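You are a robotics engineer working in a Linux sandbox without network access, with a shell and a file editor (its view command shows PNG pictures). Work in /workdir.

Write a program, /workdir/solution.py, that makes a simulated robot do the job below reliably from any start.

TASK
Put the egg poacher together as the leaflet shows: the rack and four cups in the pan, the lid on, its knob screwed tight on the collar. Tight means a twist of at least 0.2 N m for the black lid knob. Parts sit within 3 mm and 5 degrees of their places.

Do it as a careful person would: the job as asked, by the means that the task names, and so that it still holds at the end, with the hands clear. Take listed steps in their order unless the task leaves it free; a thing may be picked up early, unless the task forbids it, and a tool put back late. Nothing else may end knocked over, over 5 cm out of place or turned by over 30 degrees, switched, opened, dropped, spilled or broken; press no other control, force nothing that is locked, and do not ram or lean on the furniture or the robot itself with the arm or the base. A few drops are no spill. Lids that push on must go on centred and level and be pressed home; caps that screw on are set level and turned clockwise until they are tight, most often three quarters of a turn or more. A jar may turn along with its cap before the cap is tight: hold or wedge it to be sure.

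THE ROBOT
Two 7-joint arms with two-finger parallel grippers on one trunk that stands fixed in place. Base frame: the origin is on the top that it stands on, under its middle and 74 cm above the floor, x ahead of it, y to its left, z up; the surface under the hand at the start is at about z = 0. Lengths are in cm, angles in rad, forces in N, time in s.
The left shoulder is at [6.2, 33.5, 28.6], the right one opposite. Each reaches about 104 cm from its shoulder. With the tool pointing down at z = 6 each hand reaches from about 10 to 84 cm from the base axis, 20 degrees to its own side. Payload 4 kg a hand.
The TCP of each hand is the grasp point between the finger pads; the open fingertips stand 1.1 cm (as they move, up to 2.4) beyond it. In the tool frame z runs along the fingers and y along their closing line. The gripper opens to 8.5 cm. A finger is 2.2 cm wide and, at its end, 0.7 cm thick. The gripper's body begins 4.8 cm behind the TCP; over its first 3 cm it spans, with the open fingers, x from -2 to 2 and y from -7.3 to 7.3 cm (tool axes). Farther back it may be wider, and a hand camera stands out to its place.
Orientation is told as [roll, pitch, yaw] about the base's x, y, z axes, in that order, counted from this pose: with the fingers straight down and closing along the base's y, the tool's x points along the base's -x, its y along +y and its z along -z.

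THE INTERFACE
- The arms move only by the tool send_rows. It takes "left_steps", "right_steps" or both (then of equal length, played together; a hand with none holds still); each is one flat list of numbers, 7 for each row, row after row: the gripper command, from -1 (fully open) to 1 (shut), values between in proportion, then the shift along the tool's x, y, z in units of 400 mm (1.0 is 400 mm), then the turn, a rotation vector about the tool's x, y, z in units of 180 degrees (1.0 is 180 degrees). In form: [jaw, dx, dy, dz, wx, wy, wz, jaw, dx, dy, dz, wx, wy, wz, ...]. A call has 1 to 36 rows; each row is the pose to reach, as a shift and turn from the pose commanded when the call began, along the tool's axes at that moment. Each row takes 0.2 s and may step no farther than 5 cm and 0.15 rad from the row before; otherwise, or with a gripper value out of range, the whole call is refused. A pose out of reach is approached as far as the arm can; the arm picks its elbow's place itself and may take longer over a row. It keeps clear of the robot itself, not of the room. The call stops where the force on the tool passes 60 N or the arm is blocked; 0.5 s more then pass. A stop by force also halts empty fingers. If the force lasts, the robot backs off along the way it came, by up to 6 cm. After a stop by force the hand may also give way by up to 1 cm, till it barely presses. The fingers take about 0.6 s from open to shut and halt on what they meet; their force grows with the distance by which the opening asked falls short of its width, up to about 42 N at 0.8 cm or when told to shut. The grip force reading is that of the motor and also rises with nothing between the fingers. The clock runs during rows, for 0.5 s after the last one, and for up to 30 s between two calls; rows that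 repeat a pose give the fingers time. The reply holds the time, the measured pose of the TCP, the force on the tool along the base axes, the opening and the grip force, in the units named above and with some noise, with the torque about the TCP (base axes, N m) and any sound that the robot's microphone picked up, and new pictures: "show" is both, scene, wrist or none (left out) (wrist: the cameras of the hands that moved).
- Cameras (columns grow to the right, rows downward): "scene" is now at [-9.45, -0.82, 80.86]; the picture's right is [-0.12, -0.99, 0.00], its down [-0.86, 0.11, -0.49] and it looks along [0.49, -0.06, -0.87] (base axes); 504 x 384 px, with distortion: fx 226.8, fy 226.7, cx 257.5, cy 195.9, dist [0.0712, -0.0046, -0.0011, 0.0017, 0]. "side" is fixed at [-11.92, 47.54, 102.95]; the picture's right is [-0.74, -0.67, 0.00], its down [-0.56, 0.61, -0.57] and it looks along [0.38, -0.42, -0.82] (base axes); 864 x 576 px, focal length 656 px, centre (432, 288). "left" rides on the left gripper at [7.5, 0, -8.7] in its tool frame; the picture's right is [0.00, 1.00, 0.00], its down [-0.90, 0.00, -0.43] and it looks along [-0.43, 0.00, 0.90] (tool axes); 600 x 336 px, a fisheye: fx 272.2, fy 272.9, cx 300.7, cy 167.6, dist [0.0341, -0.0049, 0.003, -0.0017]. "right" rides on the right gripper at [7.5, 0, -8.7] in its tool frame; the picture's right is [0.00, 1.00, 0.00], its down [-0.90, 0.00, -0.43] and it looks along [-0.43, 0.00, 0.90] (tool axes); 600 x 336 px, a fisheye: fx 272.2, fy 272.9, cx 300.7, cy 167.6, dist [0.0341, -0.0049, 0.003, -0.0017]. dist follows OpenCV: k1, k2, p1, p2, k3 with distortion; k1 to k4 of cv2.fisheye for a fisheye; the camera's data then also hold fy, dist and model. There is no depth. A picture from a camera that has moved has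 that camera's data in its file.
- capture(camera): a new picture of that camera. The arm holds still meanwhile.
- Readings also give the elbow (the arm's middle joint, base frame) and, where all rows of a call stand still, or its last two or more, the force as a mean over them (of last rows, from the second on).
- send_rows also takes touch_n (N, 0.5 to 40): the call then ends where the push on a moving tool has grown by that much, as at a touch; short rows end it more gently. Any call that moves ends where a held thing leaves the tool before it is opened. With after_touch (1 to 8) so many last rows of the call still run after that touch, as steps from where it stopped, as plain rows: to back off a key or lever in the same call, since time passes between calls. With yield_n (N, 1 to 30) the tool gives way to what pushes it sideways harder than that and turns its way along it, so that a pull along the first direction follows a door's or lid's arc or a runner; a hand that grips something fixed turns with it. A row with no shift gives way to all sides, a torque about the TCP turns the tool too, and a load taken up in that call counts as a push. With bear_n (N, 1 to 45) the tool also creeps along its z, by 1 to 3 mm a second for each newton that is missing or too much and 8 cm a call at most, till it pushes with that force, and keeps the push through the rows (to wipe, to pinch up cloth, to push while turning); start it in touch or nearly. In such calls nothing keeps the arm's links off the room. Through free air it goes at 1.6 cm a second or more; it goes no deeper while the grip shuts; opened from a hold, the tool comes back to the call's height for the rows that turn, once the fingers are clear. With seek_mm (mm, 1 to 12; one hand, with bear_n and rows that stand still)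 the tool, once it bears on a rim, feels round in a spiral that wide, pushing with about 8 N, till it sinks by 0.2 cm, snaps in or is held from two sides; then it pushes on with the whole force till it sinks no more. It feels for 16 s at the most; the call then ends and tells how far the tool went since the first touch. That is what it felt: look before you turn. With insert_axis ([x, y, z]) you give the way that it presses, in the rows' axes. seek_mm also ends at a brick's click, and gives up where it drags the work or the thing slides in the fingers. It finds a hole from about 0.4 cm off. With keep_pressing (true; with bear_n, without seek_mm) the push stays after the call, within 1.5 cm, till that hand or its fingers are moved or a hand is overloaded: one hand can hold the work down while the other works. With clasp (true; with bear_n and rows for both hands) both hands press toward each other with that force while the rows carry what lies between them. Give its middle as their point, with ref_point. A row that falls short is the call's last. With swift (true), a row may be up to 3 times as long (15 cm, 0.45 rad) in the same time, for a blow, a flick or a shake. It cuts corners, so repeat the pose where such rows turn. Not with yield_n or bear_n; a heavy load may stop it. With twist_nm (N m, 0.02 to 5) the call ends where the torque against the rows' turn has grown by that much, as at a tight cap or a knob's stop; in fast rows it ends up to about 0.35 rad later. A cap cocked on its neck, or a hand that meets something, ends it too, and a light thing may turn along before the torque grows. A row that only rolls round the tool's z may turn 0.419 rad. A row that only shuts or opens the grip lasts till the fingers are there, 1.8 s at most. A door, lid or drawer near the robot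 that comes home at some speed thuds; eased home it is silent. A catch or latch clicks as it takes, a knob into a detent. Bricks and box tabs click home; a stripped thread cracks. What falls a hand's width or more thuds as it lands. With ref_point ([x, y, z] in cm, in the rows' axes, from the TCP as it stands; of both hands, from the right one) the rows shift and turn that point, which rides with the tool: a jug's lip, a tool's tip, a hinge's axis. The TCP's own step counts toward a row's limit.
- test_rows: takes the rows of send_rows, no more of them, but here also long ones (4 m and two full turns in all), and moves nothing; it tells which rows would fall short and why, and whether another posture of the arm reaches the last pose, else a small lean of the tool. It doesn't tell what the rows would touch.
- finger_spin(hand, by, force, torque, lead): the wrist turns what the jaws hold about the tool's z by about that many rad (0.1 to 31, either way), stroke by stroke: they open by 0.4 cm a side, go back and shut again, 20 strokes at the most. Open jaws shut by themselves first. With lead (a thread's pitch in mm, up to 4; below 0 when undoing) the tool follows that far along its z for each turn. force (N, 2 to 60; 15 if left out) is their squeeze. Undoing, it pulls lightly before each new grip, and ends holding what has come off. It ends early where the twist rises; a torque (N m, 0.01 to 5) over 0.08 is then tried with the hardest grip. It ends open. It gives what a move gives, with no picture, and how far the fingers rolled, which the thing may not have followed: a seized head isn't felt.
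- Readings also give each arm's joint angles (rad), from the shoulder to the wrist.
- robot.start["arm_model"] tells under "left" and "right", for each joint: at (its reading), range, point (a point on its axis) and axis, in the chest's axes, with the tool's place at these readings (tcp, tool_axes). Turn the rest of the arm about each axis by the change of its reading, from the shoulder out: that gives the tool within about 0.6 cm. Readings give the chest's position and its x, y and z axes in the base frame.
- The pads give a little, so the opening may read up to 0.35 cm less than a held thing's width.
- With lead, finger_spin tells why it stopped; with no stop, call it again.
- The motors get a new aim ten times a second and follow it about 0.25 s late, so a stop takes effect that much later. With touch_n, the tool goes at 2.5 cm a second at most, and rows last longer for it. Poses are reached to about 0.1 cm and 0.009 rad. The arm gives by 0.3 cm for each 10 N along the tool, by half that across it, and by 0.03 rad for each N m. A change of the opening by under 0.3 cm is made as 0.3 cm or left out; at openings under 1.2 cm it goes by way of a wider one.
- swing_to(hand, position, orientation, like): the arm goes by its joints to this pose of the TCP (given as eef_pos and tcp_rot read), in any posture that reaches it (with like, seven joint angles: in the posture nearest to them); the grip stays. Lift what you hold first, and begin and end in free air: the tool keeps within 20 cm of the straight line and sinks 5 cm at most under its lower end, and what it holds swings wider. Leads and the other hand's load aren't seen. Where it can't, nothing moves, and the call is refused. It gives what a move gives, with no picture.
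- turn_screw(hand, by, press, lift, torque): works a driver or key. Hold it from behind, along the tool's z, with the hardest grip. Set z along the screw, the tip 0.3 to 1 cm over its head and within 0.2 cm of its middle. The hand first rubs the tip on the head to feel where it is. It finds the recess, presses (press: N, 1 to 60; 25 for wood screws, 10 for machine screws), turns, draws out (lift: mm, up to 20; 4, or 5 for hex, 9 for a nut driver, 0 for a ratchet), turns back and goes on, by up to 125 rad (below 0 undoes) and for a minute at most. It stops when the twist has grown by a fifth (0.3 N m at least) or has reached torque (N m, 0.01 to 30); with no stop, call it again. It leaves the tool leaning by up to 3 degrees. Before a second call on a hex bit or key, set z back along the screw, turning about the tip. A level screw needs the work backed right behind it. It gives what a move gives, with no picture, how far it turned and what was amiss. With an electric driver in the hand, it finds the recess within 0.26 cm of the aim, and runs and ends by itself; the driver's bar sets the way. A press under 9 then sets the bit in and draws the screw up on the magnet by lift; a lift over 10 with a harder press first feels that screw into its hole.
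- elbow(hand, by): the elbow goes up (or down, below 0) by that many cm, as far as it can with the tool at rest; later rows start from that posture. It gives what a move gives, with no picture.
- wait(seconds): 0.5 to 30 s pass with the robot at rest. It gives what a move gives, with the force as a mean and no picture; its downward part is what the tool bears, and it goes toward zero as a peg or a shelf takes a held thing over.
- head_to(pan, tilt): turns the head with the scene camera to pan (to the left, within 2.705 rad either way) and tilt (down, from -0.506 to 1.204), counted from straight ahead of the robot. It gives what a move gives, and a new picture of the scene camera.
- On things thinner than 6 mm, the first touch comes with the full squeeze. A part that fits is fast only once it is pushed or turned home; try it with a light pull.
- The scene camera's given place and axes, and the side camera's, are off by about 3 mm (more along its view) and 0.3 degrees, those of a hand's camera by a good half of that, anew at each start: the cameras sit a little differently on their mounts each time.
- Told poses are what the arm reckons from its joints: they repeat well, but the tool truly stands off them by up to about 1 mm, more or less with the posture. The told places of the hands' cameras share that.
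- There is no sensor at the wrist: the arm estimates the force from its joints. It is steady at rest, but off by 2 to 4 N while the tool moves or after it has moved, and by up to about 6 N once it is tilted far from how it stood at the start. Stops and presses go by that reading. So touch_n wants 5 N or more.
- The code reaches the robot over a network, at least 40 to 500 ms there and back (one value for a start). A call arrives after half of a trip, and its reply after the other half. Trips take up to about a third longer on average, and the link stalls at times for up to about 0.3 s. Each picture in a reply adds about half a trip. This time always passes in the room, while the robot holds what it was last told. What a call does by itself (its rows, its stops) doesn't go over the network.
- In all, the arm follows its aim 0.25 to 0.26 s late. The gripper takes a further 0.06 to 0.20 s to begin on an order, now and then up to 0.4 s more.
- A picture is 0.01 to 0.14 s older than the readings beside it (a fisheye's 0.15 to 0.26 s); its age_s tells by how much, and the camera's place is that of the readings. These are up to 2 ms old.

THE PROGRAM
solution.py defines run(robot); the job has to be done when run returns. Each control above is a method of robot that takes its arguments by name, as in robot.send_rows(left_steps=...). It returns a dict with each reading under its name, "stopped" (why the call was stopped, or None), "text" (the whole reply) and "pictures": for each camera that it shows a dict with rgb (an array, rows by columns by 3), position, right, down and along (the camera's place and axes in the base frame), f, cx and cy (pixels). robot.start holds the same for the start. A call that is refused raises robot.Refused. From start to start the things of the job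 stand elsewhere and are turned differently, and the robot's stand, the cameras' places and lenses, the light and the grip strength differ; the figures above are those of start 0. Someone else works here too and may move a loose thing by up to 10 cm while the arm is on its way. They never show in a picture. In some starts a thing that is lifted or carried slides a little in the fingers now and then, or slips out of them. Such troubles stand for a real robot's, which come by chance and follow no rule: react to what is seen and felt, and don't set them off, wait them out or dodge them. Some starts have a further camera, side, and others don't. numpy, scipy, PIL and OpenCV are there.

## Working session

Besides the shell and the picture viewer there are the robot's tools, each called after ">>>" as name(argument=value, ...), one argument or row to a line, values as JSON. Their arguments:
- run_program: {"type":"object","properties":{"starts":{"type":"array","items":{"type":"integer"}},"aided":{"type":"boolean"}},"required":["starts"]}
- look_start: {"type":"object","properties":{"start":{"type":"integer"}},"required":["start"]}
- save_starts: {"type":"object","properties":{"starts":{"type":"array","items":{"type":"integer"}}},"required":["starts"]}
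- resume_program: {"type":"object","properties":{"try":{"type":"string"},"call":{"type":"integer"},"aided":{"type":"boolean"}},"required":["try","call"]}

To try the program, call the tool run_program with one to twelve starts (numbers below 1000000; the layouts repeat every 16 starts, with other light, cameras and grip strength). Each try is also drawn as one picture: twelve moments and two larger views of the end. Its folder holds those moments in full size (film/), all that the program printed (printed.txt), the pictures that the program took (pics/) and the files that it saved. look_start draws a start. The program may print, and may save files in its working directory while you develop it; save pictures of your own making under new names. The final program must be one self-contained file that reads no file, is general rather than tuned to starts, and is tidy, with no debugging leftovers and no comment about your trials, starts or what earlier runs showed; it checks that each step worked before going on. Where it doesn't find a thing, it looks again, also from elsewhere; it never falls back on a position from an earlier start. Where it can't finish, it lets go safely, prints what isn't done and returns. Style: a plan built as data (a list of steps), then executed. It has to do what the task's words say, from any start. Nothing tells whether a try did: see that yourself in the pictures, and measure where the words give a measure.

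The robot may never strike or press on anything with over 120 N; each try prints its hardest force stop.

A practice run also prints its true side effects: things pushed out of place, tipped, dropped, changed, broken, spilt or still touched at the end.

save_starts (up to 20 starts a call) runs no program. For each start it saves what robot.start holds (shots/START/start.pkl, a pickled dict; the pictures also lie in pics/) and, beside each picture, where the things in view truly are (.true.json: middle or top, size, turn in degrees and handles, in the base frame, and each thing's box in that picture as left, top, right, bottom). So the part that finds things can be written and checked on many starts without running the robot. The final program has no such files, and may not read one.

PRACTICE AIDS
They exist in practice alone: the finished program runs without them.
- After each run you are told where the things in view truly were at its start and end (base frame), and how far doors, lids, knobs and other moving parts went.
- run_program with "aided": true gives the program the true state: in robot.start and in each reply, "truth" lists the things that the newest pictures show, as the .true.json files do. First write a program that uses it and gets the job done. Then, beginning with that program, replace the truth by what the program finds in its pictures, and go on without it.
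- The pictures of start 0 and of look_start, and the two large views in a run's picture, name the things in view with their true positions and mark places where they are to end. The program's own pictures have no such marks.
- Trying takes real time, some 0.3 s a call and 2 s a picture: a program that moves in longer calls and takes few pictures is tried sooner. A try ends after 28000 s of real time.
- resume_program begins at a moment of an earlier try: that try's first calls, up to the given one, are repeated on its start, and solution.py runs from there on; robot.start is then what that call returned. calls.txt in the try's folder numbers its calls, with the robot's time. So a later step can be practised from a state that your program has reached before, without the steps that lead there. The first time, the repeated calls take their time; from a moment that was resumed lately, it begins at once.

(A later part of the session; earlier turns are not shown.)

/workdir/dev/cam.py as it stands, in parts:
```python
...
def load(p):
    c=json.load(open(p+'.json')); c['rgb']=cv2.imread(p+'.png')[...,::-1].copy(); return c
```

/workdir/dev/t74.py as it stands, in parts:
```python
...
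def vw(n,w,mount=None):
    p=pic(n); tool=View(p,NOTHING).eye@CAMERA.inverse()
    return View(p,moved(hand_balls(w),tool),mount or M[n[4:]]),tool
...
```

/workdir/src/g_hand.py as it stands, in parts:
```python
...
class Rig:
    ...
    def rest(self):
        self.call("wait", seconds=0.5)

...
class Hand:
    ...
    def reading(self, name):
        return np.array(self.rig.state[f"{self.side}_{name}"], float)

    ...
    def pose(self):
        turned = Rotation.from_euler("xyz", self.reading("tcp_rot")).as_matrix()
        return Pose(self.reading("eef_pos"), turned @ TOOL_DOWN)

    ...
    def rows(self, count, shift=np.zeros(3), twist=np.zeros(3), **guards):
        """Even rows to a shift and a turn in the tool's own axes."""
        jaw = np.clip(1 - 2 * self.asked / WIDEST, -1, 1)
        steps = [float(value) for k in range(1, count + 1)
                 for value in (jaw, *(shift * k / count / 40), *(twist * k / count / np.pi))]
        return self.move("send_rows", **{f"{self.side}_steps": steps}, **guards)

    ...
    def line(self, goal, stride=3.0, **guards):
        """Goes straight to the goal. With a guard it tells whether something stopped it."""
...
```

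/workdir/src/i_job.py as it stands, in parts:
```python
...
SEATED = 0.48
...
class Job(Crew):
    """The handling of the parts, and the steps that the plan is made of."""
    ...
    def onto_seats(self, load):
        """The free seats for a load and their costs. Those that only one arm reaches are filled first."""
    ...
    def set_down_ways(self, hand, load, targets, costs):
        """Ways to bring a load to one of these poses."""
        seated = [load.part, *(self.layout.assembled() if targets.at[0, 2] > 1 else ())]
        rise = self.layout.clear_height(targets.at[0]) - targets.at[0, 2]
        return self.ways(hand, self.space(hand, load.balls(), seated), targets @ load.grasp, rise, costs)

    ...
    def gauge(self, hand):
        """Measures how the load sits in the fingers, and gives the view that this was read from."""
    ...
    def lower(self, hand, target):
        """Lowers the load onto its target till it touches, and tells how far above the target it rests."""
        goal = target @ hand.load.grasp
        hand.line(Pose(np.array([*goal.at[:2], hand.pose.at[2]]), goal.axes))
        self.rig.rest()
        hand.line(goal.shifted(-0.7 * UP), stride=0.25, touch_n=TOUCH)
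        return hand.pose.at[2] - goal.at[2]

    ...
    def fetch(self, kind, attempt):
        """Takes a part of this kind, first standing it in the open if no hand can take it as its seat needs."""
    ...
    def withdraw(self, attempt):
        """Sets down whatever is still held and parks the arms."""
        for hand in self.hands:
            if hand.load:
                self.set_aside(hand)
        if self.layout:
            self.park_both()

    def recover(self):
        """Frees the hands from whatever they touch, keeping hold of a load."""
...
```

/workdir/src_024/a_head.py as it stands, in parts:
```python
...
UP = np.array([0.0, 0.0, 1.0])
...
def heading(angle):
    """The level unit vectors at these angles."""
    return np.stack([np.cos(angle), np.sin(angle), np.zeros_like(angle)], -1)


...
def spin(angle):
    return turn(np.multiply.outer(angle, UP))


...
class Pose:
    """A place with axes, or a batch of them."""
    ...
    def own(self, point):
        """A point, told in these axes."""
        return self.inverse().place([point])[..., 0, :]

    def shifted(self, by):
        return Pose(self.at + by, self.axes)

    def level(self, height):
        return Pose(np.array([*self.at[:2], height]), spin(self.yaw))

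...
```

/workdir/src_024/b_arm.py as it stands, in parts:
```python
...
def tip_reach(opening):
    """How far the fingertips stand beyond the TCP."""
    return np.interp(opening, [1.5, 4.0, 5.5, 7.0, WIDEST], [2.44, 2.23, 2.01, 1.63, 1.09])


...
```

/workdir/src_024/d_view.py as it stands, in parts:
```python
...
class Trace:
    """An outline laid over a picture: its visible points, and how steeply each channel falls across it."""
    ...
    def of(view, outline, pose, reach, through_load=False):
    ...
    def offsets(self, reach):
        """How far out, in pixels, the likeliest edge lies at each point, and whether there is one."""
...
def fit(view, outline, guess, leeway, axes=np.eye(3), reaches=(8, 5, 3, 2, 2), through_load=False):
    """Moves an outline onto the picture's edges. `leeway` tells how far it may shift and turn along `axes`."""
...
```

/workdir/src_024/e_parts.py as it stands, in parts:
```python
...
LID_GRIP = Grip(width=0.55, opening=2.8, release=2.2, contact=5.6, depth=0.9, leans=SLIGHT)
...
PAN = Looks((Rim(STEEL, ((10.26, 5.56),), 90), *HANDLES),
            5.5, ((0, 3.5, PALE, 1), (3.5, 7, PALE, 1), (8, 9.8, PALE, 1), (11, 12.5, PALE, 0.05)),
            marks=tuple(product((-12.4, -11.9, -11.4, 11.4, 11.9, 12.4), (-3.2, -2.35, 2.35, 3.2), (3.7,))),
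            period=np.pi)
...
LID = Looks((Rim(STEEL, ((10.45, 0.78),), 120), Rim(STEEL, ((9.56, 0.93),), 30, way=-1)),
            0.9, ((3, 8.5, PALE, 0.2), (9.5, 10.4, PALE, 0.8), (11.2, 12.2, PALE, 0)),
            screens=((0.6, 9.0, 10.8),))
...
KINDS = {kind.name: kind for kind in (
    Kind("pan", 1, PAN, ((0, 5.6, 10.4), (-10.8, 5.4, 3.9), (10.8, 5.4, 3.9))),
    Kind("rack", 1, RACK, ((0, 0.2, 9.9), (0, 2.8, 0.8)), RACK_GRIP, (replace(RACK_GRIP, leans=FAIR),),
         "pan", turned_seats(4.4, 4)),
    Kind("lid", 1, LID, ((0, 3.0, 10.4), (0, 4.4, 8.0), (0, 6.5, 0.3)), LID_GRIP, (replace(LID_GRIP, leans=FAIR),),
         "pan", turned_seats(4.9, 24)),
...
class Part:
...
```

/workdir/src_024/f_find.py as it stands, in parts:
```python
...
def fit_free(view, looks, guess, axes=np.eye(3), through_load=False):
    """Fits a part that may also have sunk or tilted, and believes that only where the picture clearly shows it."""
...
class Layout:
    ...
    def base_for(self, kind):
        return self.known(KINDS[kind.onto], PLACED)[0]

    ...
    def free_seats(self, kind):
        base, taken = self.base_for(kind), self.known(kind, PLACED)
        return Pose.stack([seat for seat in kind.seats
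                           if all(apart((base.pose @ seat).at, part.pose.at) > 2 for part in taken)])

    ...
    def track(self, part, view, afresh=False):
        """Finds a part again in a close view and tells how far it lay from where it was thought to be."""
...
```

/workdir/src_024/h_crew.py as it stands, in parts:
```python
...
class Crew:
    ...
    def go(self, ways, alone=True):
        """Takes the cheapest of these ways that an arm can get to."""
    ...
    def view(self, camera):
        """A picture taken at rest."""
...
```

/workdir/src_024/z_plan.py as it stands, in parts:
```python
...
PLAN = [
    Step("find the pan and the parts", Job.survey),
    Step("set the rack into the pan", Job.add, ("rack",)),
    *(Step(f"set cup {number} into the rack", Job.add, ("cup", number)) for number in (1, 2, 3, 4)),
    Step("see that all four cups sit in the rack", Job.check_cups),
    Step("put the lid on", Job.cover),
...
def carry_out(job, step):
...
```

View /workdir/m0.png

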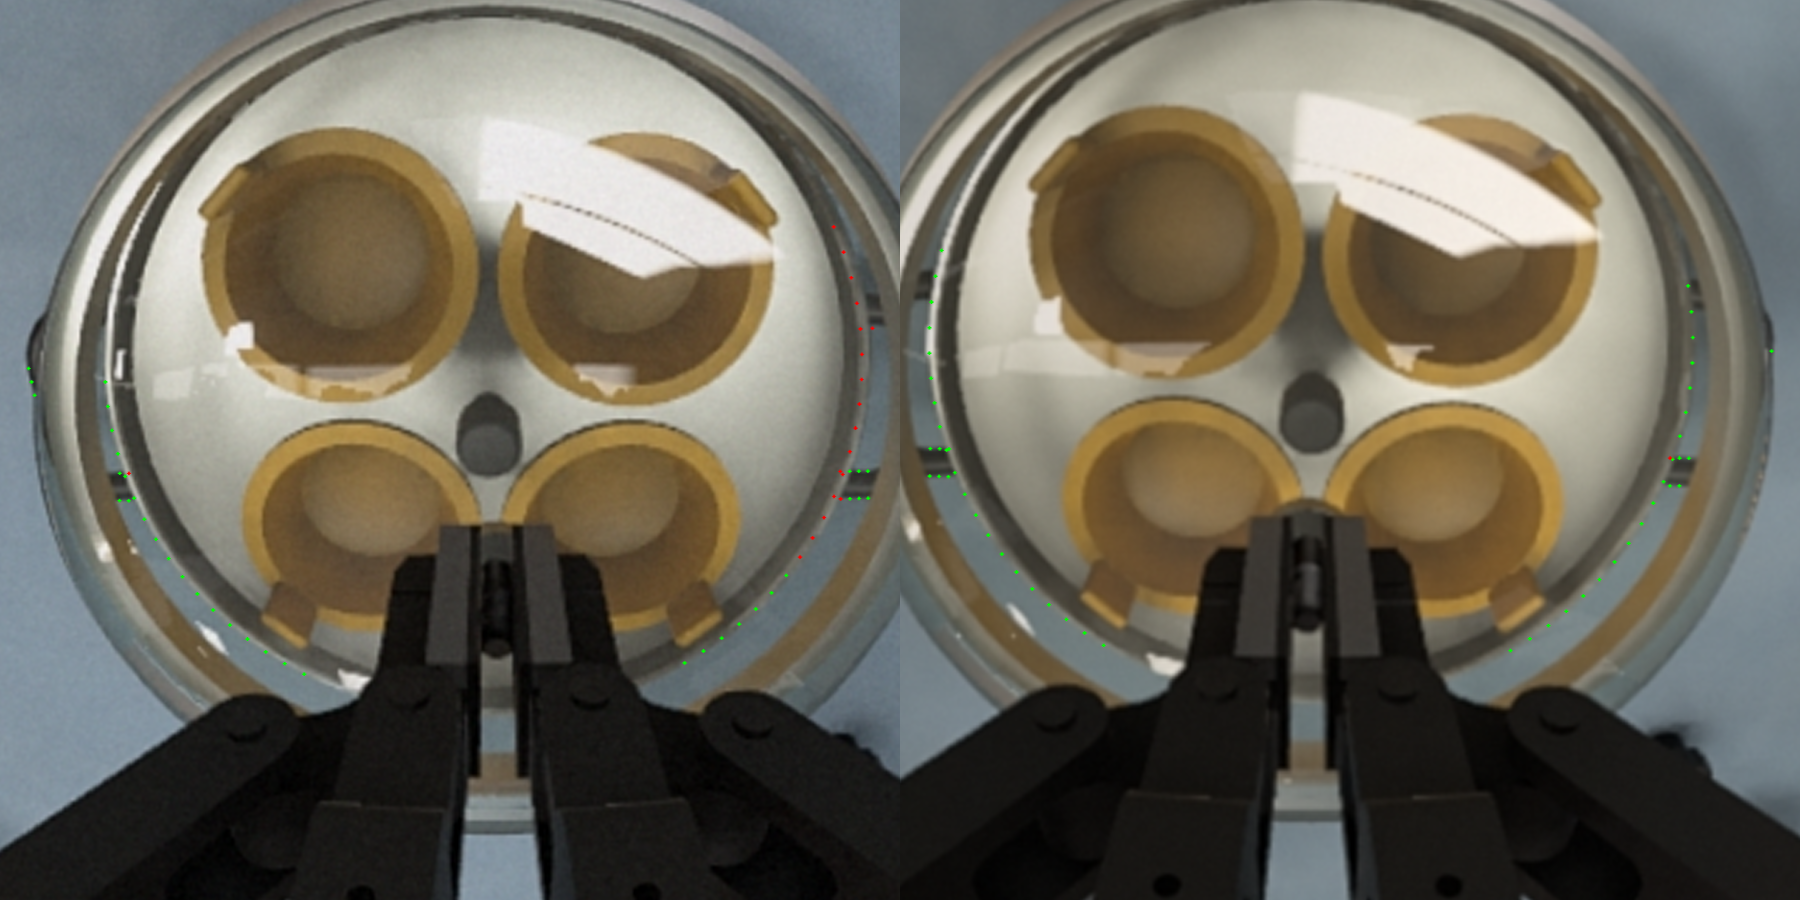

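```bash
cd /workdir; cat build.sh; cat > dev/w_seek.py <<'EOF'


def run(robot):
    np.set_printoptions(precision=2, suppress=True, linewidth=160)
    job = Job(robot)
    carry_out(job, PLAN[0])
    kind = KINDS["lid"]
    for attempt in range(4):
        try:
            hand = job.fetch(kind, attempt); break
        except Setback as s:
            print(s); job.recover()
    part = hand.load.part
    base, seats = job.layout.base_for(kind), job.layout.free_seats(kind)
    seat = seats[job.go(job.set_down_ways(hand, hand.load, *job.onto_seats(hand.load))).index]
    def tr():
        T = {t['name'].split()[-1]: t for t in job.rig.state.get('truth') or ()}
        return {k: (np.round(T[k]['centre'], 2).tolist(), round(T[k].get('tilt_deg', 0), 1)) for k in ('pan', 'lid') if k in T}
    for k, r in enumerate((0.2, 0.2, 0.3, 0.3, 0.3, 0.3, 0.45, 0.45, 0.45, 0.45)):
        try:
            hand.line((base.pose @ seat).level(8.0) @ hand.load.grasp)
            job.layout.track(base, job.gauge(hand))
            off = r * heading(np.array(k * 1.9))
            print(k, 'off', off, 'pan', base.pose.at[:2], 'lid tilt %.3f' % part.pose.tilt, 'own', hand.pose.own(part.pose.at), tr())
            m0, f0 = hand.reading('moment'), hand.reading('wrist_force')
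            short = job.lower(hand, (base.pose @ seat).shifted(off))
            job.rig.rest()
            print('   short %.2f' % short, 'dM', hand.reading('moment') - m0, 'dF', hand.reading('wrist_force') - f0)
            if short > SEATED:
                t0 = job.rig.state['time_s']
                st = hand.rows(2, bear_n=8, seek_mm=4, insert_axis=(hand.pose.axes.T @ -UP).tolist())
                text = [l for l in job.rig.state['text'].split('\n') if 'felt' in l or 'seek' in l or 'sank' in l or 'since' in l]
                print('   seek %.1fs' % (job.rig.state['time_s'] - t0), st, text, 'now', part.pose.at - (base.pose @ seat).at)
                short = job.lower(hand, part.pose.level((base.pose @ seat).at[2]))
                job.view(hand.side)
                print('   then %.2f' % short, tr())
            hand.line(hand.pose.shifted(2.5 * UP), stride=0.8)
        except Setback as s:
            print(k, s)
            if not hand.load:
                return
    job.withdraw(0)
EOF
./build.sh dev/w_seek.py; python3 -c "
import json,glob
f=glob.glob('/workdir/shots/*/pics/*.true.json')[0]; print(json.load(open(f))['things'][0])"
```

```text
#!/bin/sh
# usage: build.sh [extra files appended]
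cd /workdir; cat src/[a-z]_*.py "$@" > solution.py; python3 -c "import ast;ast.parse(open('solution.py').read())"; wc -l solution.py
1892 solution.py
{'name': 'poacher pan', 'centre': [38.0, -16.7, 2.8], 'size': [27.9, 20.9, 5.6], 'yaw': -178.0, 'tilt': 0, 'foot_top_z': [0.0, 5.6], 'box': [236, 238, 390, 328]}
```

```bash
cd /workdir; sed -i "s/T\[k\].get('tilt_deg', 0)/T[k].get('tilt', 0)/" dev/w_seek.py; ./build.sh dev/w_seek.py
```

```text
1892 solution.py
```

>>> run_program(
  starts=[186,180,183],
  aided=true,
)

```text
start 186: the program ran to its end; ended at 328 s after 164 calls; force stops 0; side effects: none; picture: runs/028_start186/film.png
truly, at the start (base frame, cm): poacher pan middle [35.4, -10.6, 2.8], turned -90.0 degrees; poacher rack middle [43.4, 16.9, 1.4], turned -70.0 degrees; poaching cup middle [18.6, 4.4, 2.3], turned -38.0 degrees; poaching cup middle [22.2, 17.7, 2.3], turned 42.0 degrees; poaching cup middle [21.7, 30.4, 2.3], turned -58.0 degrees; poaching cup middle [27.0, -33.4, 2.3], turned 8.0 degrees; glass poacher lid middle [44.4, -37.1, 3.3], turned -179.0 degrees; steel lid collar middle [14.2, -19.7, 0.5], turned -46.0 degrees; black lid knob middle [15.9, -27.3, 1.4], turned 76.0 degrees; egg poacher leaflet middle [67.2, -11.6, 13.3], turned -90.0 degrees
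truly, at the end (base frame, cm): poacher pan middle [36.1, -9.5, 2.8], turned -95.0 degrees; poacher rack middle [43.4, 16.9, 1.4], turned -70.0 degrees; poaching cup middle [18.6, 4.4, 2.3], turned -38.0 degrees; poaching cup middle [22.2, 17.7, 2.3], turned 42.0 degrees; poaching cup middle [21.7, 30.4, 2.3], turned -58.0 degrees; poaching cup middle [27.0, -33.4, 2.3], turned 8.0 degrees; glass poacher lid middle [41.9, -47.6, 3.3], turned 60.0 degrees; steel lid collar middle [14.2, -19.7, 0.5], turned -46.0 degrees; black lid knob middle [15.9, -27.3, 1.4], turned 76.0 degrees
nce the first touch: [0.07, 0.18, -0.2]'] now [-0.01  0.3   0.5 ]
   then 0.50 {'pan': ([35.7, -9.9, 2.8], 0), 'lid': ([35.0, -9.9, 8.5], 6)}
2 off [-0.24 -0.18  0.  ] pan [35.62 -9.68] lid tilt 0.106 own [-0.57  0.    6.79] {'pan': ([35.7, -10.0, 2.8], 0), 'lid': ([35.1, -10.2, 11.0], 6)}
   short 0.68 dM [-0.1  -0.19  0.42] dF [0.4 0.2 3. ]
   seek 17.2s  ['the right tool went since the first touch: [-0.03, -0.03, 0.02]'] now [-0.03 -0.14  0.68]
   then 0.70 {'pan': ([35.9, -10.0, 2.8], 0), 'lid': ([35.2, -10.0, 8.5], 5)}
3 off [ 0.25 -0.17  0.  ] pan [35.76 -9.72] lid tilt 0.117 own [-0.79  0.01  6.9 ] {'pan': ([35.9, -10.0, 2.8], 0), 'lid': ([35.4, -9.8, 10.9], 5)}
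   short 0.32 dM [-0.08  0.13  0.16] dF [1.2 0.5 0.8]
4 off [0.08 0.29 0.  ] pan [35.88 -9.56] lid tilt 0.005 own [-0.98  0.03  6.91] {'pan': ([35.8, -10.0, 2.8], 0), 'lid': ([35.4, -9.8, 11.0], 1)}
   short 0.91 dM [0.07 0.22 0.14] dF [ 0.5 -0.2  1.6]
   seek 17.3s  ['the right tool went since the first touch: [0.63, 0.05, -0.33]'] now [0.63 0.55 0.51]
   then 0.46 {'pan': ([36.4, -9.6, 2.8], 0), 'lid': ([36.3, -9.6, 8.3], 1)}
5 off [-0.3  -0.02  0.  ] pan [36.24 -9.23] lid tilt 0.009 own [-1.13 -0.02  6.87] {'pan': ([36.4, -9.6, 2.8], 0), 'lid': ([35.6, -9.8, 10.9], 0)}
   short 0.70 dM [ 0.   -0.11  0.02] dF [-0.1 -1.1 -0.6]
   seek 17.2s  ['the right tool went since the first touch: [0.17, 0.08, -0.14]'] now [-0.15  0.08  0.54]
   then 0.55 {'pan': ([36.4, -9.4, 2.8], 0), 'lid': ([36.1, -9.4, 8.4], 3)}
6 off [ 0.18 -0.41  0.  ] pan [36.11 -9.02] lid tilt 0.002 own [-1.42 -0.02  6.87] {'pan': ([36.4, -9.4, 2.8], 0), 'lid': ([36.1, -9.4, 11.0], 3)}
   short 0.22 dM [ 0.27 -0.23  0.13] dF [-1.1  1.4  0.4]
7 the pan is not where it was
8 off [-0.39  0.22  0.  ] pan [36.13 -9.23] lid tilt 0.007 own [-1.08 -0.04  6.86] {'pan': ([36.4, -9.5, 2.8], 0), 'lid': ([36.0, -9.2, 11.0], 0)}
   short 0.88 dM [ 0.06 -0.27  0.06] dF [-1.2 -1.2  2.2]
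   seek 17.2s  ['the right tool went since the first touch: [0.08, -0.08, -0.24]'] now [-0.18  0.17  0.62]
   then 0.63 {'pan': ([36.0, -9.3, 2.8], 0), 'lid': ([35.6, -9.3, 8.4], 5)}
9 off [-0.08 -0.44  0.  ] pan [35.81 -8.97] lid tilt 0.121 own [-1.28 -0.03  6.92] {'pan': ([36.0, -9.3, 2.8], 0), 'lid': ([35.8, -9.4, 10.9], 5)}
   short 0.94 dM [0.12 0.42 0.07] dF [ 1.7 -0.6  2. ]
   seek 17.3s  ['the right tool went since the first touch: [0.68, 0.25, -0.34]'] now [ 0.64 -0.15  0.56]
   then 0.60 {'pan': ([36.2, -9.4, 2.8], 0), 'lid': ([35.9, -9.5, 8.4], 3)}

start 180: the program ran to its end; ended at 266 s after 146 calls; force stops 0; side effects: none; picture: runs/028_start180/film.png
truly, at the start (base frame, cm): poacher pan middle [35.4, 9.4, 2.8], turned -90.0 degrees; poacher rack middle [43.4, 36.9, 1.4], turned -70.0 degrees; poaching cup middle [15.6, 22.4, 2.3], turned -7.0 degrees; poaching cup middle [21.5, 38.2, 2.3], turned 54.0 degrees; poaching cup middle [15.9, 57.4, 2.3], turned -65.0 degrees; poaching cup middle [17.4, -1.5, 2.3], turned -31.0 degrees; glass poacher lid middle [47.9, -30.6, 3.3], turned -151.0 degrees; steel lid collar middle [16.6, -14.0, 0.5], turned 17.0 degrees; black lid knob middle [29.4, -25.0, 1.4], turned 51.0 degrees; egg poacher leaflet middle [66.8, 9.4, 13.3], turned -90.0 degrees
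truly, at the end (base frame, cm): poacher pan middle [35.2, 8.0, 2.8], turned -97.0 degrees; poacher rack middle [43.4, 36.9, 1.4], turned -70.0 degrees; poaching cup middle [15.6, 22.4, 2.3], turned -7.0 degrees; poaching cup middle [21.5, 38.2, 2.3], turned 54.0 degrees; poaching cup middle [15.9, 57.4, 2.3], turned -65.0 degrees; poaching cup middle [17.4, -1.5, 2.3], turned -31.0 degrees; glass poacher lid middle [45.1, -29.8, 3.3], turned -132.0 degrees; steel lid collar middle [16.6, -14.0, 0.5], turned 17.0 degrees; black lid knob middle [29.4, -25.0, 1.4], turned 51.0 degrees
 ] pan [35.44  9.28] lid tilt 0.017 own [0.02 0.12 7.38] {'pan': ([35.4, 9.4, 2.8], 0), 'lid': ([35.6, 9.5, 11.0], 0)}
   short 0.02 dM [-0.34  0.08  0.16] dF [-2.1  3.   2.7]
1 off [-0.06  0.19  0.  ] pan [35.42  9.27] lid tilt 0.006 own [0.11 0.17 7.39] {'pan': ([35.4, 9.4, 2.8], 0), 'lid': ([35.5, 9.4, 11.3], 0)}
   short -0.02 dM [-0.19  0.05  0.12] dF [-0.1  0.7  1.5]
2 off [-0.24 -0.18  0.  ] pan [35.42  9.27] lid tilt 0.003 own [0.12 0.15 7.36] {'pan': ([35.4, 9.4, 2.8], 0), 'lid': ([35.4, 9.4, 11.2], 0)}
   short 0.04 dM [ 0.13 -0.09  0.23] dF [-0.4 -0.7  2.1]
3 off [ 0.25 -0.17  0.  ] pan [35.37  9.22] lid tilt 0.004 own [0.12 0.12 7.39] {'pan': ([35.4, 9.4, 2.8], 0), 'lid': ([35.4, 9.4, 11.2], 0)}
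   short 0.25 dM [0.08 0.25 0.17] dF [-1.2  1.9  1. ]
4 off [0.08 0.29 0.  ] pan [35.53  9.11] lid tilt 0.004 own [0.33 0.1  7.4 ] {'pan': ([35.5, 9.2, 2.8], 0), 'lid': ([35.4, 9.3, 11.2], 1)}
   short 0.33 dM [ 0.17 -0.16  0.19] dF [-0.9 -2.4  1.2]
5 off [-0.3  -0.02  0.  ] pan [35.51  9.14] lid tilt 0.006 own [0.17 0.08 7.41] {'pan': ([35.5, 9.3, 2.8], 0), 'lid': ([35.3, 9.3, 11.2], 1)}
   short 0.20 dM [-0.01  0.    0.03] dF [2.4 0.8 2.2]
6 off [ 0.18 -0.41  0.  ] pan [35.4   9.11] lid tilt 0.006 own [-0.05  0.1   7.42] {'pan': ([35.4, 9.2, 2.8], 0), 'lid': ([35.5, 9.2, 11.2], 1)}
   short 0.52 dM [0.22 0.1  0.01] dF [-0.1  1.7  2.4]
   seek 17.5s  ['the right tool went since the first touch: [-0.38, 0.04, -0.14]'] now [-0.17 -0.29  0.23]
   then 0.24 {'pan': ([34.8, 9.1, 2.8], 0), 'lid': ([35.6, 9.0, 8.5], 7)}
7 off [0.33 0.3  0.  ] pan [34.87  8.94] lid tilt 0.129 own [ 0.46 -0.27  7.45] {'pan': ([34.8, 9.1, 2.8], 0), 'lid': ([35.8, 9.2, 11.3], 7)}
   short 0.84 dM [-0.19 -0.24  0.  ] dF [-0.9  0.9  2.5]
   seek 17.4s  ['the right tool went since the first touch: [0.06, -0.26, -0.54]'] now [ 0.54 -0.02  0.16]
   then 0.15 {'pan': ([35.1, 8.4, 2.8], 0), 'lid': ([35.9, 8.5, 8.4], 9)}
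8 off [-0.39  0.22  0.  ] pan [35.1   8.23] lid tilt 0.167 own [1.54 0.15 7.05] {'pan': ([35.1, 8.4, 2.8], 0), 'lid': ([35.6, 8.5, 11.3], 9)}
   short 0.41 dM [-0.13  0.11  0.14] dF [1.  0.2 1. ]
9 off [-0.08 -0.44  0.  ] pan [35.1   8.24] lid tilt 0.042 own [1.37 0.09 7.15] {'pan': ([35.1, 8.4, 2.8], 0), 'lid': ([35.0, 8.3, 11.1], 3)}
   short 0.60 dM [-0.13 -0.33  0.16] dF [-1.7  1.   1.4]
   seek 17.4s  ['the right tool went since the first touch: [0.17, -0.06, -0.48]'] now [ 0.04 -0.28 -0.03]
   then -0.03 {'pan': ([35.2, 8.1, 2.8], 0), 'lid': ([35.2, 7.9, 8.2], 0)}

start 183: the program ran to its end; ended at 237 s after 145 calls; force stops 0; side effects: none; picture: runs/028_start183/film.png
truly, at the start (base frame, cm): poacher pan middle [30.4, -0.6, 2.8], turned -90.0 degrees; poacher rack middle [39.2, 30.5, 1.4], turned -78.0 degrees; poaching cup middle [11.7, -6.5, 2.3], turned -156.0 degrees; poaching cup middle [21.0, 19.8, 2.3], turned 29.0 degrees; poaching cup middle [19.6, 36.4, 2.3], turned -3.0 degrees; poaching cup middle [12.9, -20.1, 2.3], turned 133.0 degrees; glass poacher lid middle [37.8, -30.7, 3.3], turned -91.0 degrees; steel lid collar middle [19.0, -37.6, 0.5], turned -96.0 degrees; black lid knob middle [23.2, -19.0, 1.4], turned -20.0 degrees; egg poacher leaflet middle [61.8, -0.6, 13.3], turned -90.0 degrees
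truly, at the end (base frame, cm): poacher pan middle [30.5, -0.8, 2.8], turned -96.0 degrees; poacher rack middle [39.2, 30.5, 1.4], turned -78.0 degrees; poaching cup middle [11.7, -6.5, 2.3], turned -156.0 degrees; poaching cup middle [21.0, 19.8, 2.3], turned 29.0 degrees; poaching cup middle [19.6, 36.4, 2.3], turned -3.0 degrees; poaching cup middle [12.9, -20.1, 2.3], turned 133.0 degrees; glass poacher lid middle [39.3, -39.1, 3.3], turned -102.0 degrees; steel lid collar middle [19.0, -37.6, 0.5], turned -96.0 degrees; black lid knob middle [23.2, -19.0, 1.4], turned -20.0 degrees
003 own [ 0.01 -0.05  7.05] {'pan': ([30.4, -0.6, 2.8], 0), 'lid': ([30.5, -0.6, 11.2], 0)}
   short 0.03 dM [0.03 0.   0.26] dF [0.7 0.6 1.8]
1 off [-0.06  0.19  0.  ] pan [30.35 -0.54] lid tilt 0.003 own [-0.   -0.03  7.02] {'pan': ([30.4, -0.6, 2.8], 0), 'lid': ([30.4, -0.6, 11.2], 0)}
   short 0.07 dM [-0.55 -0.1   0.09] dF [-1.3  2.5  2.6]
2 off [-0.24 -0.18  0.  ] pan [30.37 -0.54] lid tilt 0.012 own [0.   0.01 7.04] {'pan': ([30.4, -0.6, 2.8], 0), 'lid': ([30.4, -0.6, 11.1], 0)}
   short 0.06 dM [-0.16 -0.11  0.19] dF [0.1 1.5 2.5]
3 off [ 0.25 -0.17  0.  ] pan [30.38 -0.54] lid tilt 0.011 own [ 0.08 -0.02  7.12] {'pan': ([30.4, -0.6, 2.8], 0), 'lid': ([30.5, -0.6, 11.1], 0)}
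   short 0.23 dM [-0.12 -0.08  0.14] dF [-1.9  2.3  2.1]
4 off [0.08 0.29 0.  ] pan [30.37 -0.56] lid tilt 0.048 own [0.2 0.  7. ] {'pan': ([30.4, -0.6, 2.8], 0), 'lid': ([30.4, -0.6, 11.2], 2)}
   short 0.43 dM [-0.17  0.16  0.23] dF [0.2 0.  0.6]
5 off [-0.3  -0.02  0.  ] pan [30.43 -0.46] lid tilt 0.045 own [ 0.37 -0.06  7.02] {'pan': ([30.5, -0.5, 2.8], 0), 'lid': ([30.6, -0.5, 11.1], 2)}
   short 0.31 dM [-0.32 -0.09  0.27] dF [-0.2  1.1  2.6]
6 off [ 0.18 -0.41  0.  ] pan [30.43 -0.47] lid tilt 0.001 own [ 0.33 -0.01  6.99] {'pan': ([30.5, -0.5, 2.8], 0), 'lid': ([30.6, -0.5, 11.2], 2)}
   short 0.49 dM [ 0.26  0.2  -0.04] dF [0.8 1.9 2.8]
   seek 17.2s  ['the right tool went since the first touch: [0.24, -0.35, -0.14]'] now [ 0.5  -0.64  0.29]
   then 0.33 {'pan': ([30.8, -1.0, 2.8], 0), 'lid': ([31.1, -1.1, 8.5], 4)}
7 off [0.33 0.3  0.  ] pan [30.73 -0.91] lid tilt 0.091 own [ 0.78 -0.01  6.88] {'pan': ([30.8, -1.0, 2.8], 0), 'lid': ([30.7, -0.5, 11.3], 4)}
   short 0.60 dM [-0.01  0.06 -0.03] dF [0.7 0.2 0.8]
   seek 16.9s  ['the right tool went since the first touch: [-0.5, -0.31, -0.2]'] now [-0.07 -0.01  0.38]
   then 0.41 {'pan': ([30.5, -0.9, 2.8], 0), 'lid': ([30.7, -0.8, 8.5], 2)}
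8 off [-0.39  0.22  0.  ] pan [30.47 -0.88] lid tilt 0.054 own [ 1.06 -0.06  6.88] {'pan': ([30.5, -0.9, 2.8], 0), 'lid': ([31.0, -0.9, 11.1], 2)}
   short 0.43 dM [-0.14 -0.05  0.08] dF [ 0.7 -0.5  2.1]
9 off [-0.08 -0.44  0.  ] pan [30.47 -0.87] lid tilt 0.004 own [ 0.92 -0.05  6.89] {'pan': ([30.5, -0.9, 2.8], 0), 'lid': ([30.5, -0.9, 11.1], 2)}
   short 0.73 dM [ 0.39 -0.25 -0.07] dF [-1.7 -2.7 -0.1]
   seek 17.1s  ['the right tool went since the first touch: [-0.08, 0.22, -0.16]'] now [-0.13 -0.26  0.44]
   then 0.51 {'pan': ([30.5, -0.8, 2.8], 0), 'lid': ([30.8, -1.1, 8.5], 2)}
```

```bash
cd /workdir; ./build.sh; cmp solution.py dev/final_027.py; ls runs/*/rec.pkl | tr '\n' ' '; cat dev/w_log.py; cat dev/t70.py; ls runs/028_start186/pics | tr '\n' ' ' | head -c 1500; cat runs/028_start186/printed.txt | head -8
```

```text
1850 solution.py
runs/011_start0/rec.pkl runs/011_start6/rec.pkl runs/014_start1/rec.pkl runs/014_start12/rec.pkl runs/014_start2/rec.pkl runs/014_start3/rec.pkl runs/014_start4/rec.pkl runs/014_start5/rec.pkl runs/015_start56/rec.pkl runs/015_start57/rec.pkl runs/015_start58/rec.pkl runs/015_start59/rec.pkl runs/015_start61/rec.pkl runs/015_start62/rec.pkl runs/015_start63/rec.pkl runs/015_start64/rec.pkl runs/015_start66/rec.pkl runs/015_start69/rec.pkl runs/015_start70/rec.pkl runs/015_start71/rec.pkl runs/016_start16/rec.pkl runs/016_start17/rec.pkl runs/016_start18/rec.pkl runs/016_start19/rec.pkl runs/016_start20/rec.pkl runs/016_start21/rec.pkl runs/016_start22/rec.pkl runs/016_start23/rec.pkl runs/016_start25/rec.pkl runs/016_start26/rec.pkl runs/016_start27/rec.pkl runs/016_start28/rec.pkl runs/017_start72/rec.pkl runs/017_start73/rec.pkl runs/017_start74/rec.pkl runs/017_start75/rec.pkl runs/017_start76/rec.pkl runs/017_start77/rec.pkl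 runs/017_start78/rec.pkl runs/017_start79/rec.pkl runs/017_start80/rec.pkl runs/017_start81/rec.pkl runs/017_start82/rec.pkl runs/017_start83/rec.pkl runs/018_start84/rec.pkl runs/018_start85/rec.pkl runs/018_start86/rec.pkl runs/018_start87/rec.pkl runs/018_start88/rec.pkl runs/018_start89/rec.pkl runs/018_start90/rec.pkl runs/018_start91/rec.pkl runs/018_start92/rec.pkl runs/018_start93/rec.pkl runs/018_start94/rec.pkl runs/018_start95/rec.pkl runs/019_start100/rec.pkl runs/019_start101/rec.pkl runs/019_start102/rec.pkl runs/019_start103/rec.pkl runs/019_start104/rec.pkl runs/019_start105/rec.pkl runs/019_start106/rec.pkl runs/019_start107/rec.pkl runs/019_start108/rec.pkl runs/019_start109/rec.pkl runs/019_start110/rec.pkl runs/019_start111/rec.pkl runs/020_start112/rec.pkl runs/020_start113/rec.pkl runs/020_start114/rec.pkl runs/020_start115/rec.pkl runs/020_start116/rec.pkl runs/020_start117/rec.pkl runs/020_start118/rec.pkl runs/020_start119/rec.pkl runs/020_start123/rec.pkl runs/020_start125/rec.pkl runs/020_start126/rec.pkl runs/020_start127/rec.pkl runs/021_start128/rec.pkl runs/021_start129/rec.pkl runs/021_start130/rec.pkl runs/021_start131/rec.pkl runs/021_start132/rec.pkl runs/021_start133/rec.pkl runs/021_start134/rec.pkl runs/021_start135/rec.pkl runs/021_start136/rec.pkl runs/021_start137/rec.pkl runs/021_start138/rec.pkl runs/021_start139/rec.pkl runs/022_start140/rec.pkl runs/022_start141/rec.pkl runs/022_start142/rec.pkl runs/022_start143/rec.pkl runs/022_start144/rec.pkl runs/022_start145/rec.pkl runs/022_start146/rec.pkl runs/022_start147/rec.pkl runs/022_start148/rec.pkl runs/022_start149/rec.pkl runs/022_start150/rec.pkl runs/022_start151/rec.pkl runs/025_start164/rec.pkl runs/025_start173/rec.pkl runs/026_start164/rec.pkl runs/026_start80/rec.pkl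 

# ======== dev wrapper: logging
import pickle, time as _time
REC = []
LOG = open("log.txt", "w")
def log(*a):
    print(*a, file=LOG, flush=True)
np.set_printoptions(precision=2, suppress=True, linewidth=200)
_call = Rig.call
def call(self, control, **a):
    try:
        r = _call(self, control, **a)
    except Setback as e:
        log("REFUSED", control, str(e)[:300], a.get("like") and (np.array(a["like"]), np.array(self.state[a["hand"] + "_joint angles"]))); raise
    self.n = getattr(self, "n", 0) + 1
    side = a.get("hand") or next((k[:-6] for k in a if k.endswith("_steps")), None)
    if side:
        self.side = side
        g = {k: v for k, v in a.items() if k in ("touch_n", "twist_nm")}
        extra = np.abs(np.array(a["like"]) - r[side + "_joint angles"]).max().round(2) if "like" in a else len(a[side + "_steps"]) // 7
        log(self.n, r["time_s"], control[:5], side[0], extra, g or "", r[side + "_eef_pos"], r[side + "_tcp_rot"], "w", r[side + "_gripper_width"], r[side + "_grasp_force"],
            "F", r[side + "_wrist_force"], "Mz", r[side + "_moment"][2], (r["stopped"] or "")[:90], {k: v for k, v in r.items() if "sound" in k or "hear" in k} or "")
    elif control == "wait" and getattr(self, "side", None) and getattr(self, "screwing", 0):
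        log(self.n, "   rest Mz", r[self.side + "_moment"][2], "F", r["left_wrist_force"], r["right_wrist_force"])
    if control == "capture":
        self.truth = r.get("truth")
        self.keep(a["camera"], r["pictures"][a["camera"]])
    return r
def keep(self, cam, p):
    J = self.job
    REC.append(dict(n=getattr(self, "n", 0), cam=cam, pic={**p, "rgb": cv2.imencode(".png", np.asarray(p["rgb"]))[1]}, truth=self.truth, tags=[],
                    state={k: v for k, v in self.state.items() if k not in ("pictures", "text", "truth")},
                    loads={h.side: (h.load.part.kind.name, h.load.grasp.at, h.load.grasp.axes) for h in J.hands if h.load}))
Rig.call, Rig.keep = call, keep
_init = Job.__init__
def init(self, robot):
    _init(self, robot); self.rig.job = self; self.rig.truth = robot.start.get("truth")
    for cam, p in robot.start["pictures"].items(): self.rig.keep(cam, p)
Job.__init__ = init
_carry = carry_out
def carry_out(job, step):
    log("=====", step.what, job.rig.state["time_s"])
    job.rig.screwing = "screw" in step.what
    return _carry(job, step)
_sinit = Setback.__init__
def sinit(self, *a):
    _sinit(self, *a); log("!!!!! SETBACK", *a)
Setback.__init__ = sinit
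_run = run
def run(robot):
    t0 = _time.time()
    try:
        _run(robot)
    finally:
        pickle.dump(REC, open("rec.pkl", "wb")); print("real s", round(_time.time() - t0), "sim", REC[-1]["state"]["time_s"])
def true_of(rig, kind, near):
    T = [t for t in rig.truth or () if t["name"].split()[-1] == kind.name and ("poach" in t["name"] or " lid " in t["name"])]
    if not T: return None
    t = min(T, key=lambda t: apart(t["centre"], near.at))
    period = {"pan": np.pi, "rack": np.pi / 2, "cup": 2 * np.pi}.get(kind.name)
    yaw = near.yaw + (wrap(np.radians(t["yaw"]) - near.yaw, period) if period else 0)
    p = Pose(np.array([*t["centre"][:2], t["centre"][2] - kind.top / 2]), spin(yaw)); p.t = t
    return p
from L import *
G=pickle.load(open('gauge.pkl','rb'))
def old(view, looks, guess, axes=np.eye(3), through_load=False):
    yaw = 0.04 * looks.turns
    level, free = (fit(view, looks.outline, guess, leeway, axes, (14, 8, 4, 2, 2), through_load)
                   for leeway in ([0.3, 0.3, 0, 0, 0, yaw], [0.3, 0.3, 0.5, 0.03, 0.1, yaw]))
    return free if free.support > max(level.support + 0.1, 0.68) else level
def new(view, looks, guess, axes=np.eye(3), through_load=False):
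    yaw = 0.04 * looks.turns
    level, free = (best_of(fit(view, looks.outline, guess, leeway, axes, reaches, through_load) for reaches in ((14, 8, 4, 2, 2),(5,3,2,2)))
                   for leeway in ([0.3, 0.3, 0, 0, 0, yaw], [0.3, 0.3, 0.5, 0.03, 0.1, yaw]))
    return free if free.support > max(level.support + 0.1, 0.68) else level
def gauge(c,ff):
    tool,g,k=Pose(*c['tool']),Pose(*c['guess']),KINDS[c['name']]
    view=View(dict(c['pic'],rgb=cv2.imdecode(c['pic']['rgb'],1)),moved(hand_balls(c['w']),tool),Pose(c['mount']))
    res=[]
    for f in ff:
        fits=(f(view,k.looks,g.shifted(s*tool.axes[:,0]),tool.axes,True) for s in (0,-.8,.8,-1.6,1.6))
        found=next(fits)
        if found.support<.7: found=best_of([found,*fits])
        p=found.pose if found.support>.5 else g
        e=p.place([k.top/2*UP])[0]-c['true']['centre']; res.append([np.hypot(*e[:2]),e[2],found.support,np.degrees(p.tilt)])
    return res
if __name__=='__main__':
    from multiprocessing import Pool
    def w(i): return gauge(G[i],(old,new))
    R=np.array(Pool(2).map(w,range(len(G)))); np.save('g70.npy',R)
    for name in ('rack','cup','lid','collar','knob'):
        m=np.array([c['name']==name for c in G])
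        for j in (0,1): print(name,m.sum(),'old new'.split()[j],'xy',np.percentile(R[m,j,0],[50,90,99,100]),'z',np.percentile(R[m,j,1],[0,1,50,99,100]),'n>0.2:',(R[m,j,0]>.2).sum(),'n|z|>.35',(abs(R[m,j,1])>.35).sum())
    for c,r in zip(G,R):
        if abs(r[0,0]-r[1,0])>.1 or abs(r[0,1]-r[1,1])>.2: print(c['run'],c['n'],c['name'],r[0],r[1],c['true']['tilt'])
000_left.json 000_left.png 000_right.json 000_right.png 000_scene.json 000_scene.png 000_side.json 000_side.png 002_scene.json 002_scene.png 004_right.json 004_right.png 006_left.json 006_left.png 008_side.json 008_side.png 014_scene.json 014_scene.png 016_right.json 016_right.png 018_left.json 018_left.png 020_side.json 020_side.png 024_right.json 024_right.png 028_right.json 028_right.png 034_right.json 034_right.png 041_right.json 041_right.png 047_right.json 047_right.png 059_right.json 059_right.png 064_right.json 064_right.png 076_right.json 076_right.png 081_right.json 081_right.png 093_right.json 093_right.png 098_right.json 098_right.png 107_right.json 107_right.png 118_right.json 118_right.png 122_right.json 122_right.png 134_right.json 134_right.png 138_right.json 138_right.png 147_right.json 147_right.png 150_right.json 150_right.png 162_right.json 162_right.png 166_right.json 166_right.png 178_right.json 178_right.png 0 off [0.2 0.  0. ] pan [ 35.42 -10.26] lid tilt 0.003 own [-0.07  0.03  6.9 ] {'pan': ([35.4, -10.6, 2.8], 0), 'lid': ([35.3, -10.4, 11.0], 1)}
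   short 0.63 dM [-0.4   0.04  0.09] dF [-0.9  2.1  0.4]
   seek 17.2s  ['the right tool went since the first touch: [-0.04, 0.06, -0.31]'] now [ 0.08 -0.    0.23]
   then 0.23 {'pan': ([35.5, -10.3, 2.8], 0), 'lid': ([35.4, -10.4, 8.2], 0)}
1 off [-0.06  0.19  0.  ] pan [ 35.49 -10.05] lid tilt 0.002 own [0.06 0.02 6.88] {'pan': ([35.5, -10.3, 2.8], 0), 'lid': ([35.3, -10.4, 10.9], 1)}
   short 0.81 dM [-0.26  0.17 -0.12] dF [1.4 3.3 1. ]
   seek 17.2s  ['the right tool went since the first touch: [0.07, 0.18, -0.2]'] now [-0.01  0.3   0.5 ]
   then 0.50 {'pan': ([35.7, -9.9, 2.8], 0), 'lid': ([35.0, -9.9, 8.5], 6)}
```

```bash
cd /workdir/dev; export OMP_NUM_THREADS=1 OPENBLAS_NUM_THREADS=1; nproc; cat > t76.py <<'EOF'
from t74 import *
pan=Pose(np.array([35.4,-10.6,0.]),spin(1.57))
for n,w in (('229_right',8.5),('281_right',8.5),('334_right',8.5),('385_right',8.5),('224_right',1.3),('249_right',.55),('406_left',.55)):
    v,tool=vw(n,w)
    if w<1:
        g=LID_GRIP; at=tool.at+tool.axes[:,2]*tip_reach(.55)-(g.contact-g.depth-.2)*UP
        f=fit_free(v,LID,Pose(at),tool.axes,through_load=True); v.held=Part(KINDS['lid'],f.pose)
    for z in (0,.15,.5):
        q=fit(v,PAN.outline,pan,[.4,.4,z,0,0,.04],reaches=(8,4,3,2,2)); print(n,z,q.pose.at,'%.2f %.2f %.3f'%(q.support,q.closeness,q.doubt))
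    t=Trace.of(v,PAN.outline[:1],pan,5); o,f=t.offsets(5); a=np.degrees(np.arctan2(*(t.points-pan.at)[:,1::-1].T))
    print('   ',' '.join('%d:%.1f'%(x,y) for x,y,ff in zip(a[::3],o[::3],f[::3]) if ff))
EOF
python3 t76.py
```

```text
1
{'right': array([-0.08, -0.02,  0.25]), 'left': array([ 0.02, -0.11, -0.07])}
229_right 0 [ 35.59 -10.52   0.  ] 0.84 0.53 0.024
229_right 0.15 [ 35.67 -10.48   0.31] 0.99 0.88 0.018
229_right 0.5 [ 35.67 -10.49   0.33] 0.99 0.88 0.018
    89:2.3 101:1.9 113:1.6 125:1.1 137:0.6 149:0.1 161:-0.4 173:-0.6 -174:-0.9 -162:-1.1 -150:-1.4 -138:-1.6 -126:-1.5 -114:-1.3 -102:-0.9 -90:-0.9 -78:-0.5 -66:-0.3 -54:0.3 -42:1.2 -30:1.8 -18:2.3 -6:2.6 5:2.9 17:3.0 29:3.2 41:3.1 53:3.2 65:2.9 77:2.8
281_right 0 [ 35.65 -10.59   0.  ] 0.95 0.57 0.030
281_right 0.15 [ 35.58 -10.64   0.26] 0.95 0.78 0.024
281_right 0.5 [ 35.58 -10.64   0.29] 0.95 0.78 0.024
    89:1.1 101:0.8 113:0.6 125:0.4 137:-0.3 149:-0.6 161:-0.8 173:-1.3 -174:-1.6 -162:-1.7 -150:-1.8 -138:-1.8 -126:-1.5 -114:-1.1 -102:-0.7 -90:-0.4 -78:0.3 -66:0.6 -54:1.4 -42:1.9 -30:2.4 -18:2.3 -6:2.3 5:2.4 17:2.3 29:2.5 41:0.1 53:1.9 65:1.7 77:1.9
334_right 0 [ 35.53 -10.52   0.  ] 0.88 0.60 0.025
334_right 0.15 [ 35.61 -10.56   0.2 ] 0.94 0.78 0.025
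334_right 0.5 [ 35.62 -10.57   0.23] 0.94 0.78 0.025
    89:1.8 101:1.3 113:0.6 125:0.5 137:-0.3 149:0.2 161:-0.0 173:-0.3 -174:-0.5 -162:-0.9 -150:-1.1 -138:-1.0 -126:-1.3 -114:-1.2 -102:-1.0 -90:-0.6 -78:-0.6 -66:-0.2 -54:-0.2 -42:0.7 -30:0.8 -18:1.5 -6:1.9 5:2.3 17:2.5 29:2.4 41:2.4 53:-3.9 65:2.4 77:1.9
385_right 0 [ 35.49 -10.5    0.  ] 0.86 0.59 0.025
385_right 0.15 [ 35.61 -10.47   0.23] 0.95 0.83 0.024
385_right 0.5 [ 35.62 -10.47   0.25] 0.95 0.84 0.025
    89:2.2 101:1.9 113:1.5 125:1.2 137:-2.2 149:0.6 161:0.5 173:-0.2 -174:-0.2 -162:-0.1 -150:-0.5 -138:-0.8 -126:-0.9 -114:-1.1 -102:-0.9 -90:-0.9 -78:-0.9 -66:-0.5 -54:-0.5 -42:-0.3 -30:0.6 -18:0.9 -6:1.2 5:1.7 17:2.0 29:2.5 41:2.6 53:2.7 65:2.7 77:2.6
224_right 0 [ 35.58 -10.44   0.  ] 0.66 0.36 0.025
224_right 0.15 [ 35.53 -10.43   0.19] 0.88 0.68 0.020
224_right 0.5 [ 35.52 -10.43   0.2 ] 0.87 0.67 0.022
    89:3.4 101:2.8 113:2.4 -138:-3.0 -126:-3.6 -114:-3.5 -102:-3.5 -90:-2.7 -78:-2.7 -66:-2.3 -54:-1.3 -42:-0.0 -30:1.0 -18:1.6 -6:2.3 5:2.8 17:3.0 29:3.4 41:3.6 53:3.6 65:3.5 77:3.3
249_right 0 [ 35.41 -10.32   0.  ] 0.70 0.55 0.043
249_right 0.15 [ 35.55 -10.42   0.18] 0.96 0.83 0.040
249_right 0.5 [ 35.56 -10.42   0.19] 0.96 0.83 0.040
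    89:3.0 101:2.7 113:2.5 125:1.9 137:1.6 -138:-1.5 -126:-1.0 -114:-1.0 -102:-0.9 -90:-0.9 -78:-0.5 -66:-0.6 77:3.3
406_left 0 [ 35.4  -10.49   0.  ] 0.98 0.82 0.028
406_left 0.15 [ 35.43 -10.5    0.04] 0.98 0.88 0.037
406_left 0.5 [ 35.43 -10.5    0.04] 0.98 0.88 0.039
    89:1.3 101:1.2 113:1.0 125:0.8 137:0.8 -138:-0.6 -126:-0.7 -114:-0.9 -102:-0.8 -90:-0.7 -78:-0.4 65:1.4 77:1.9
```

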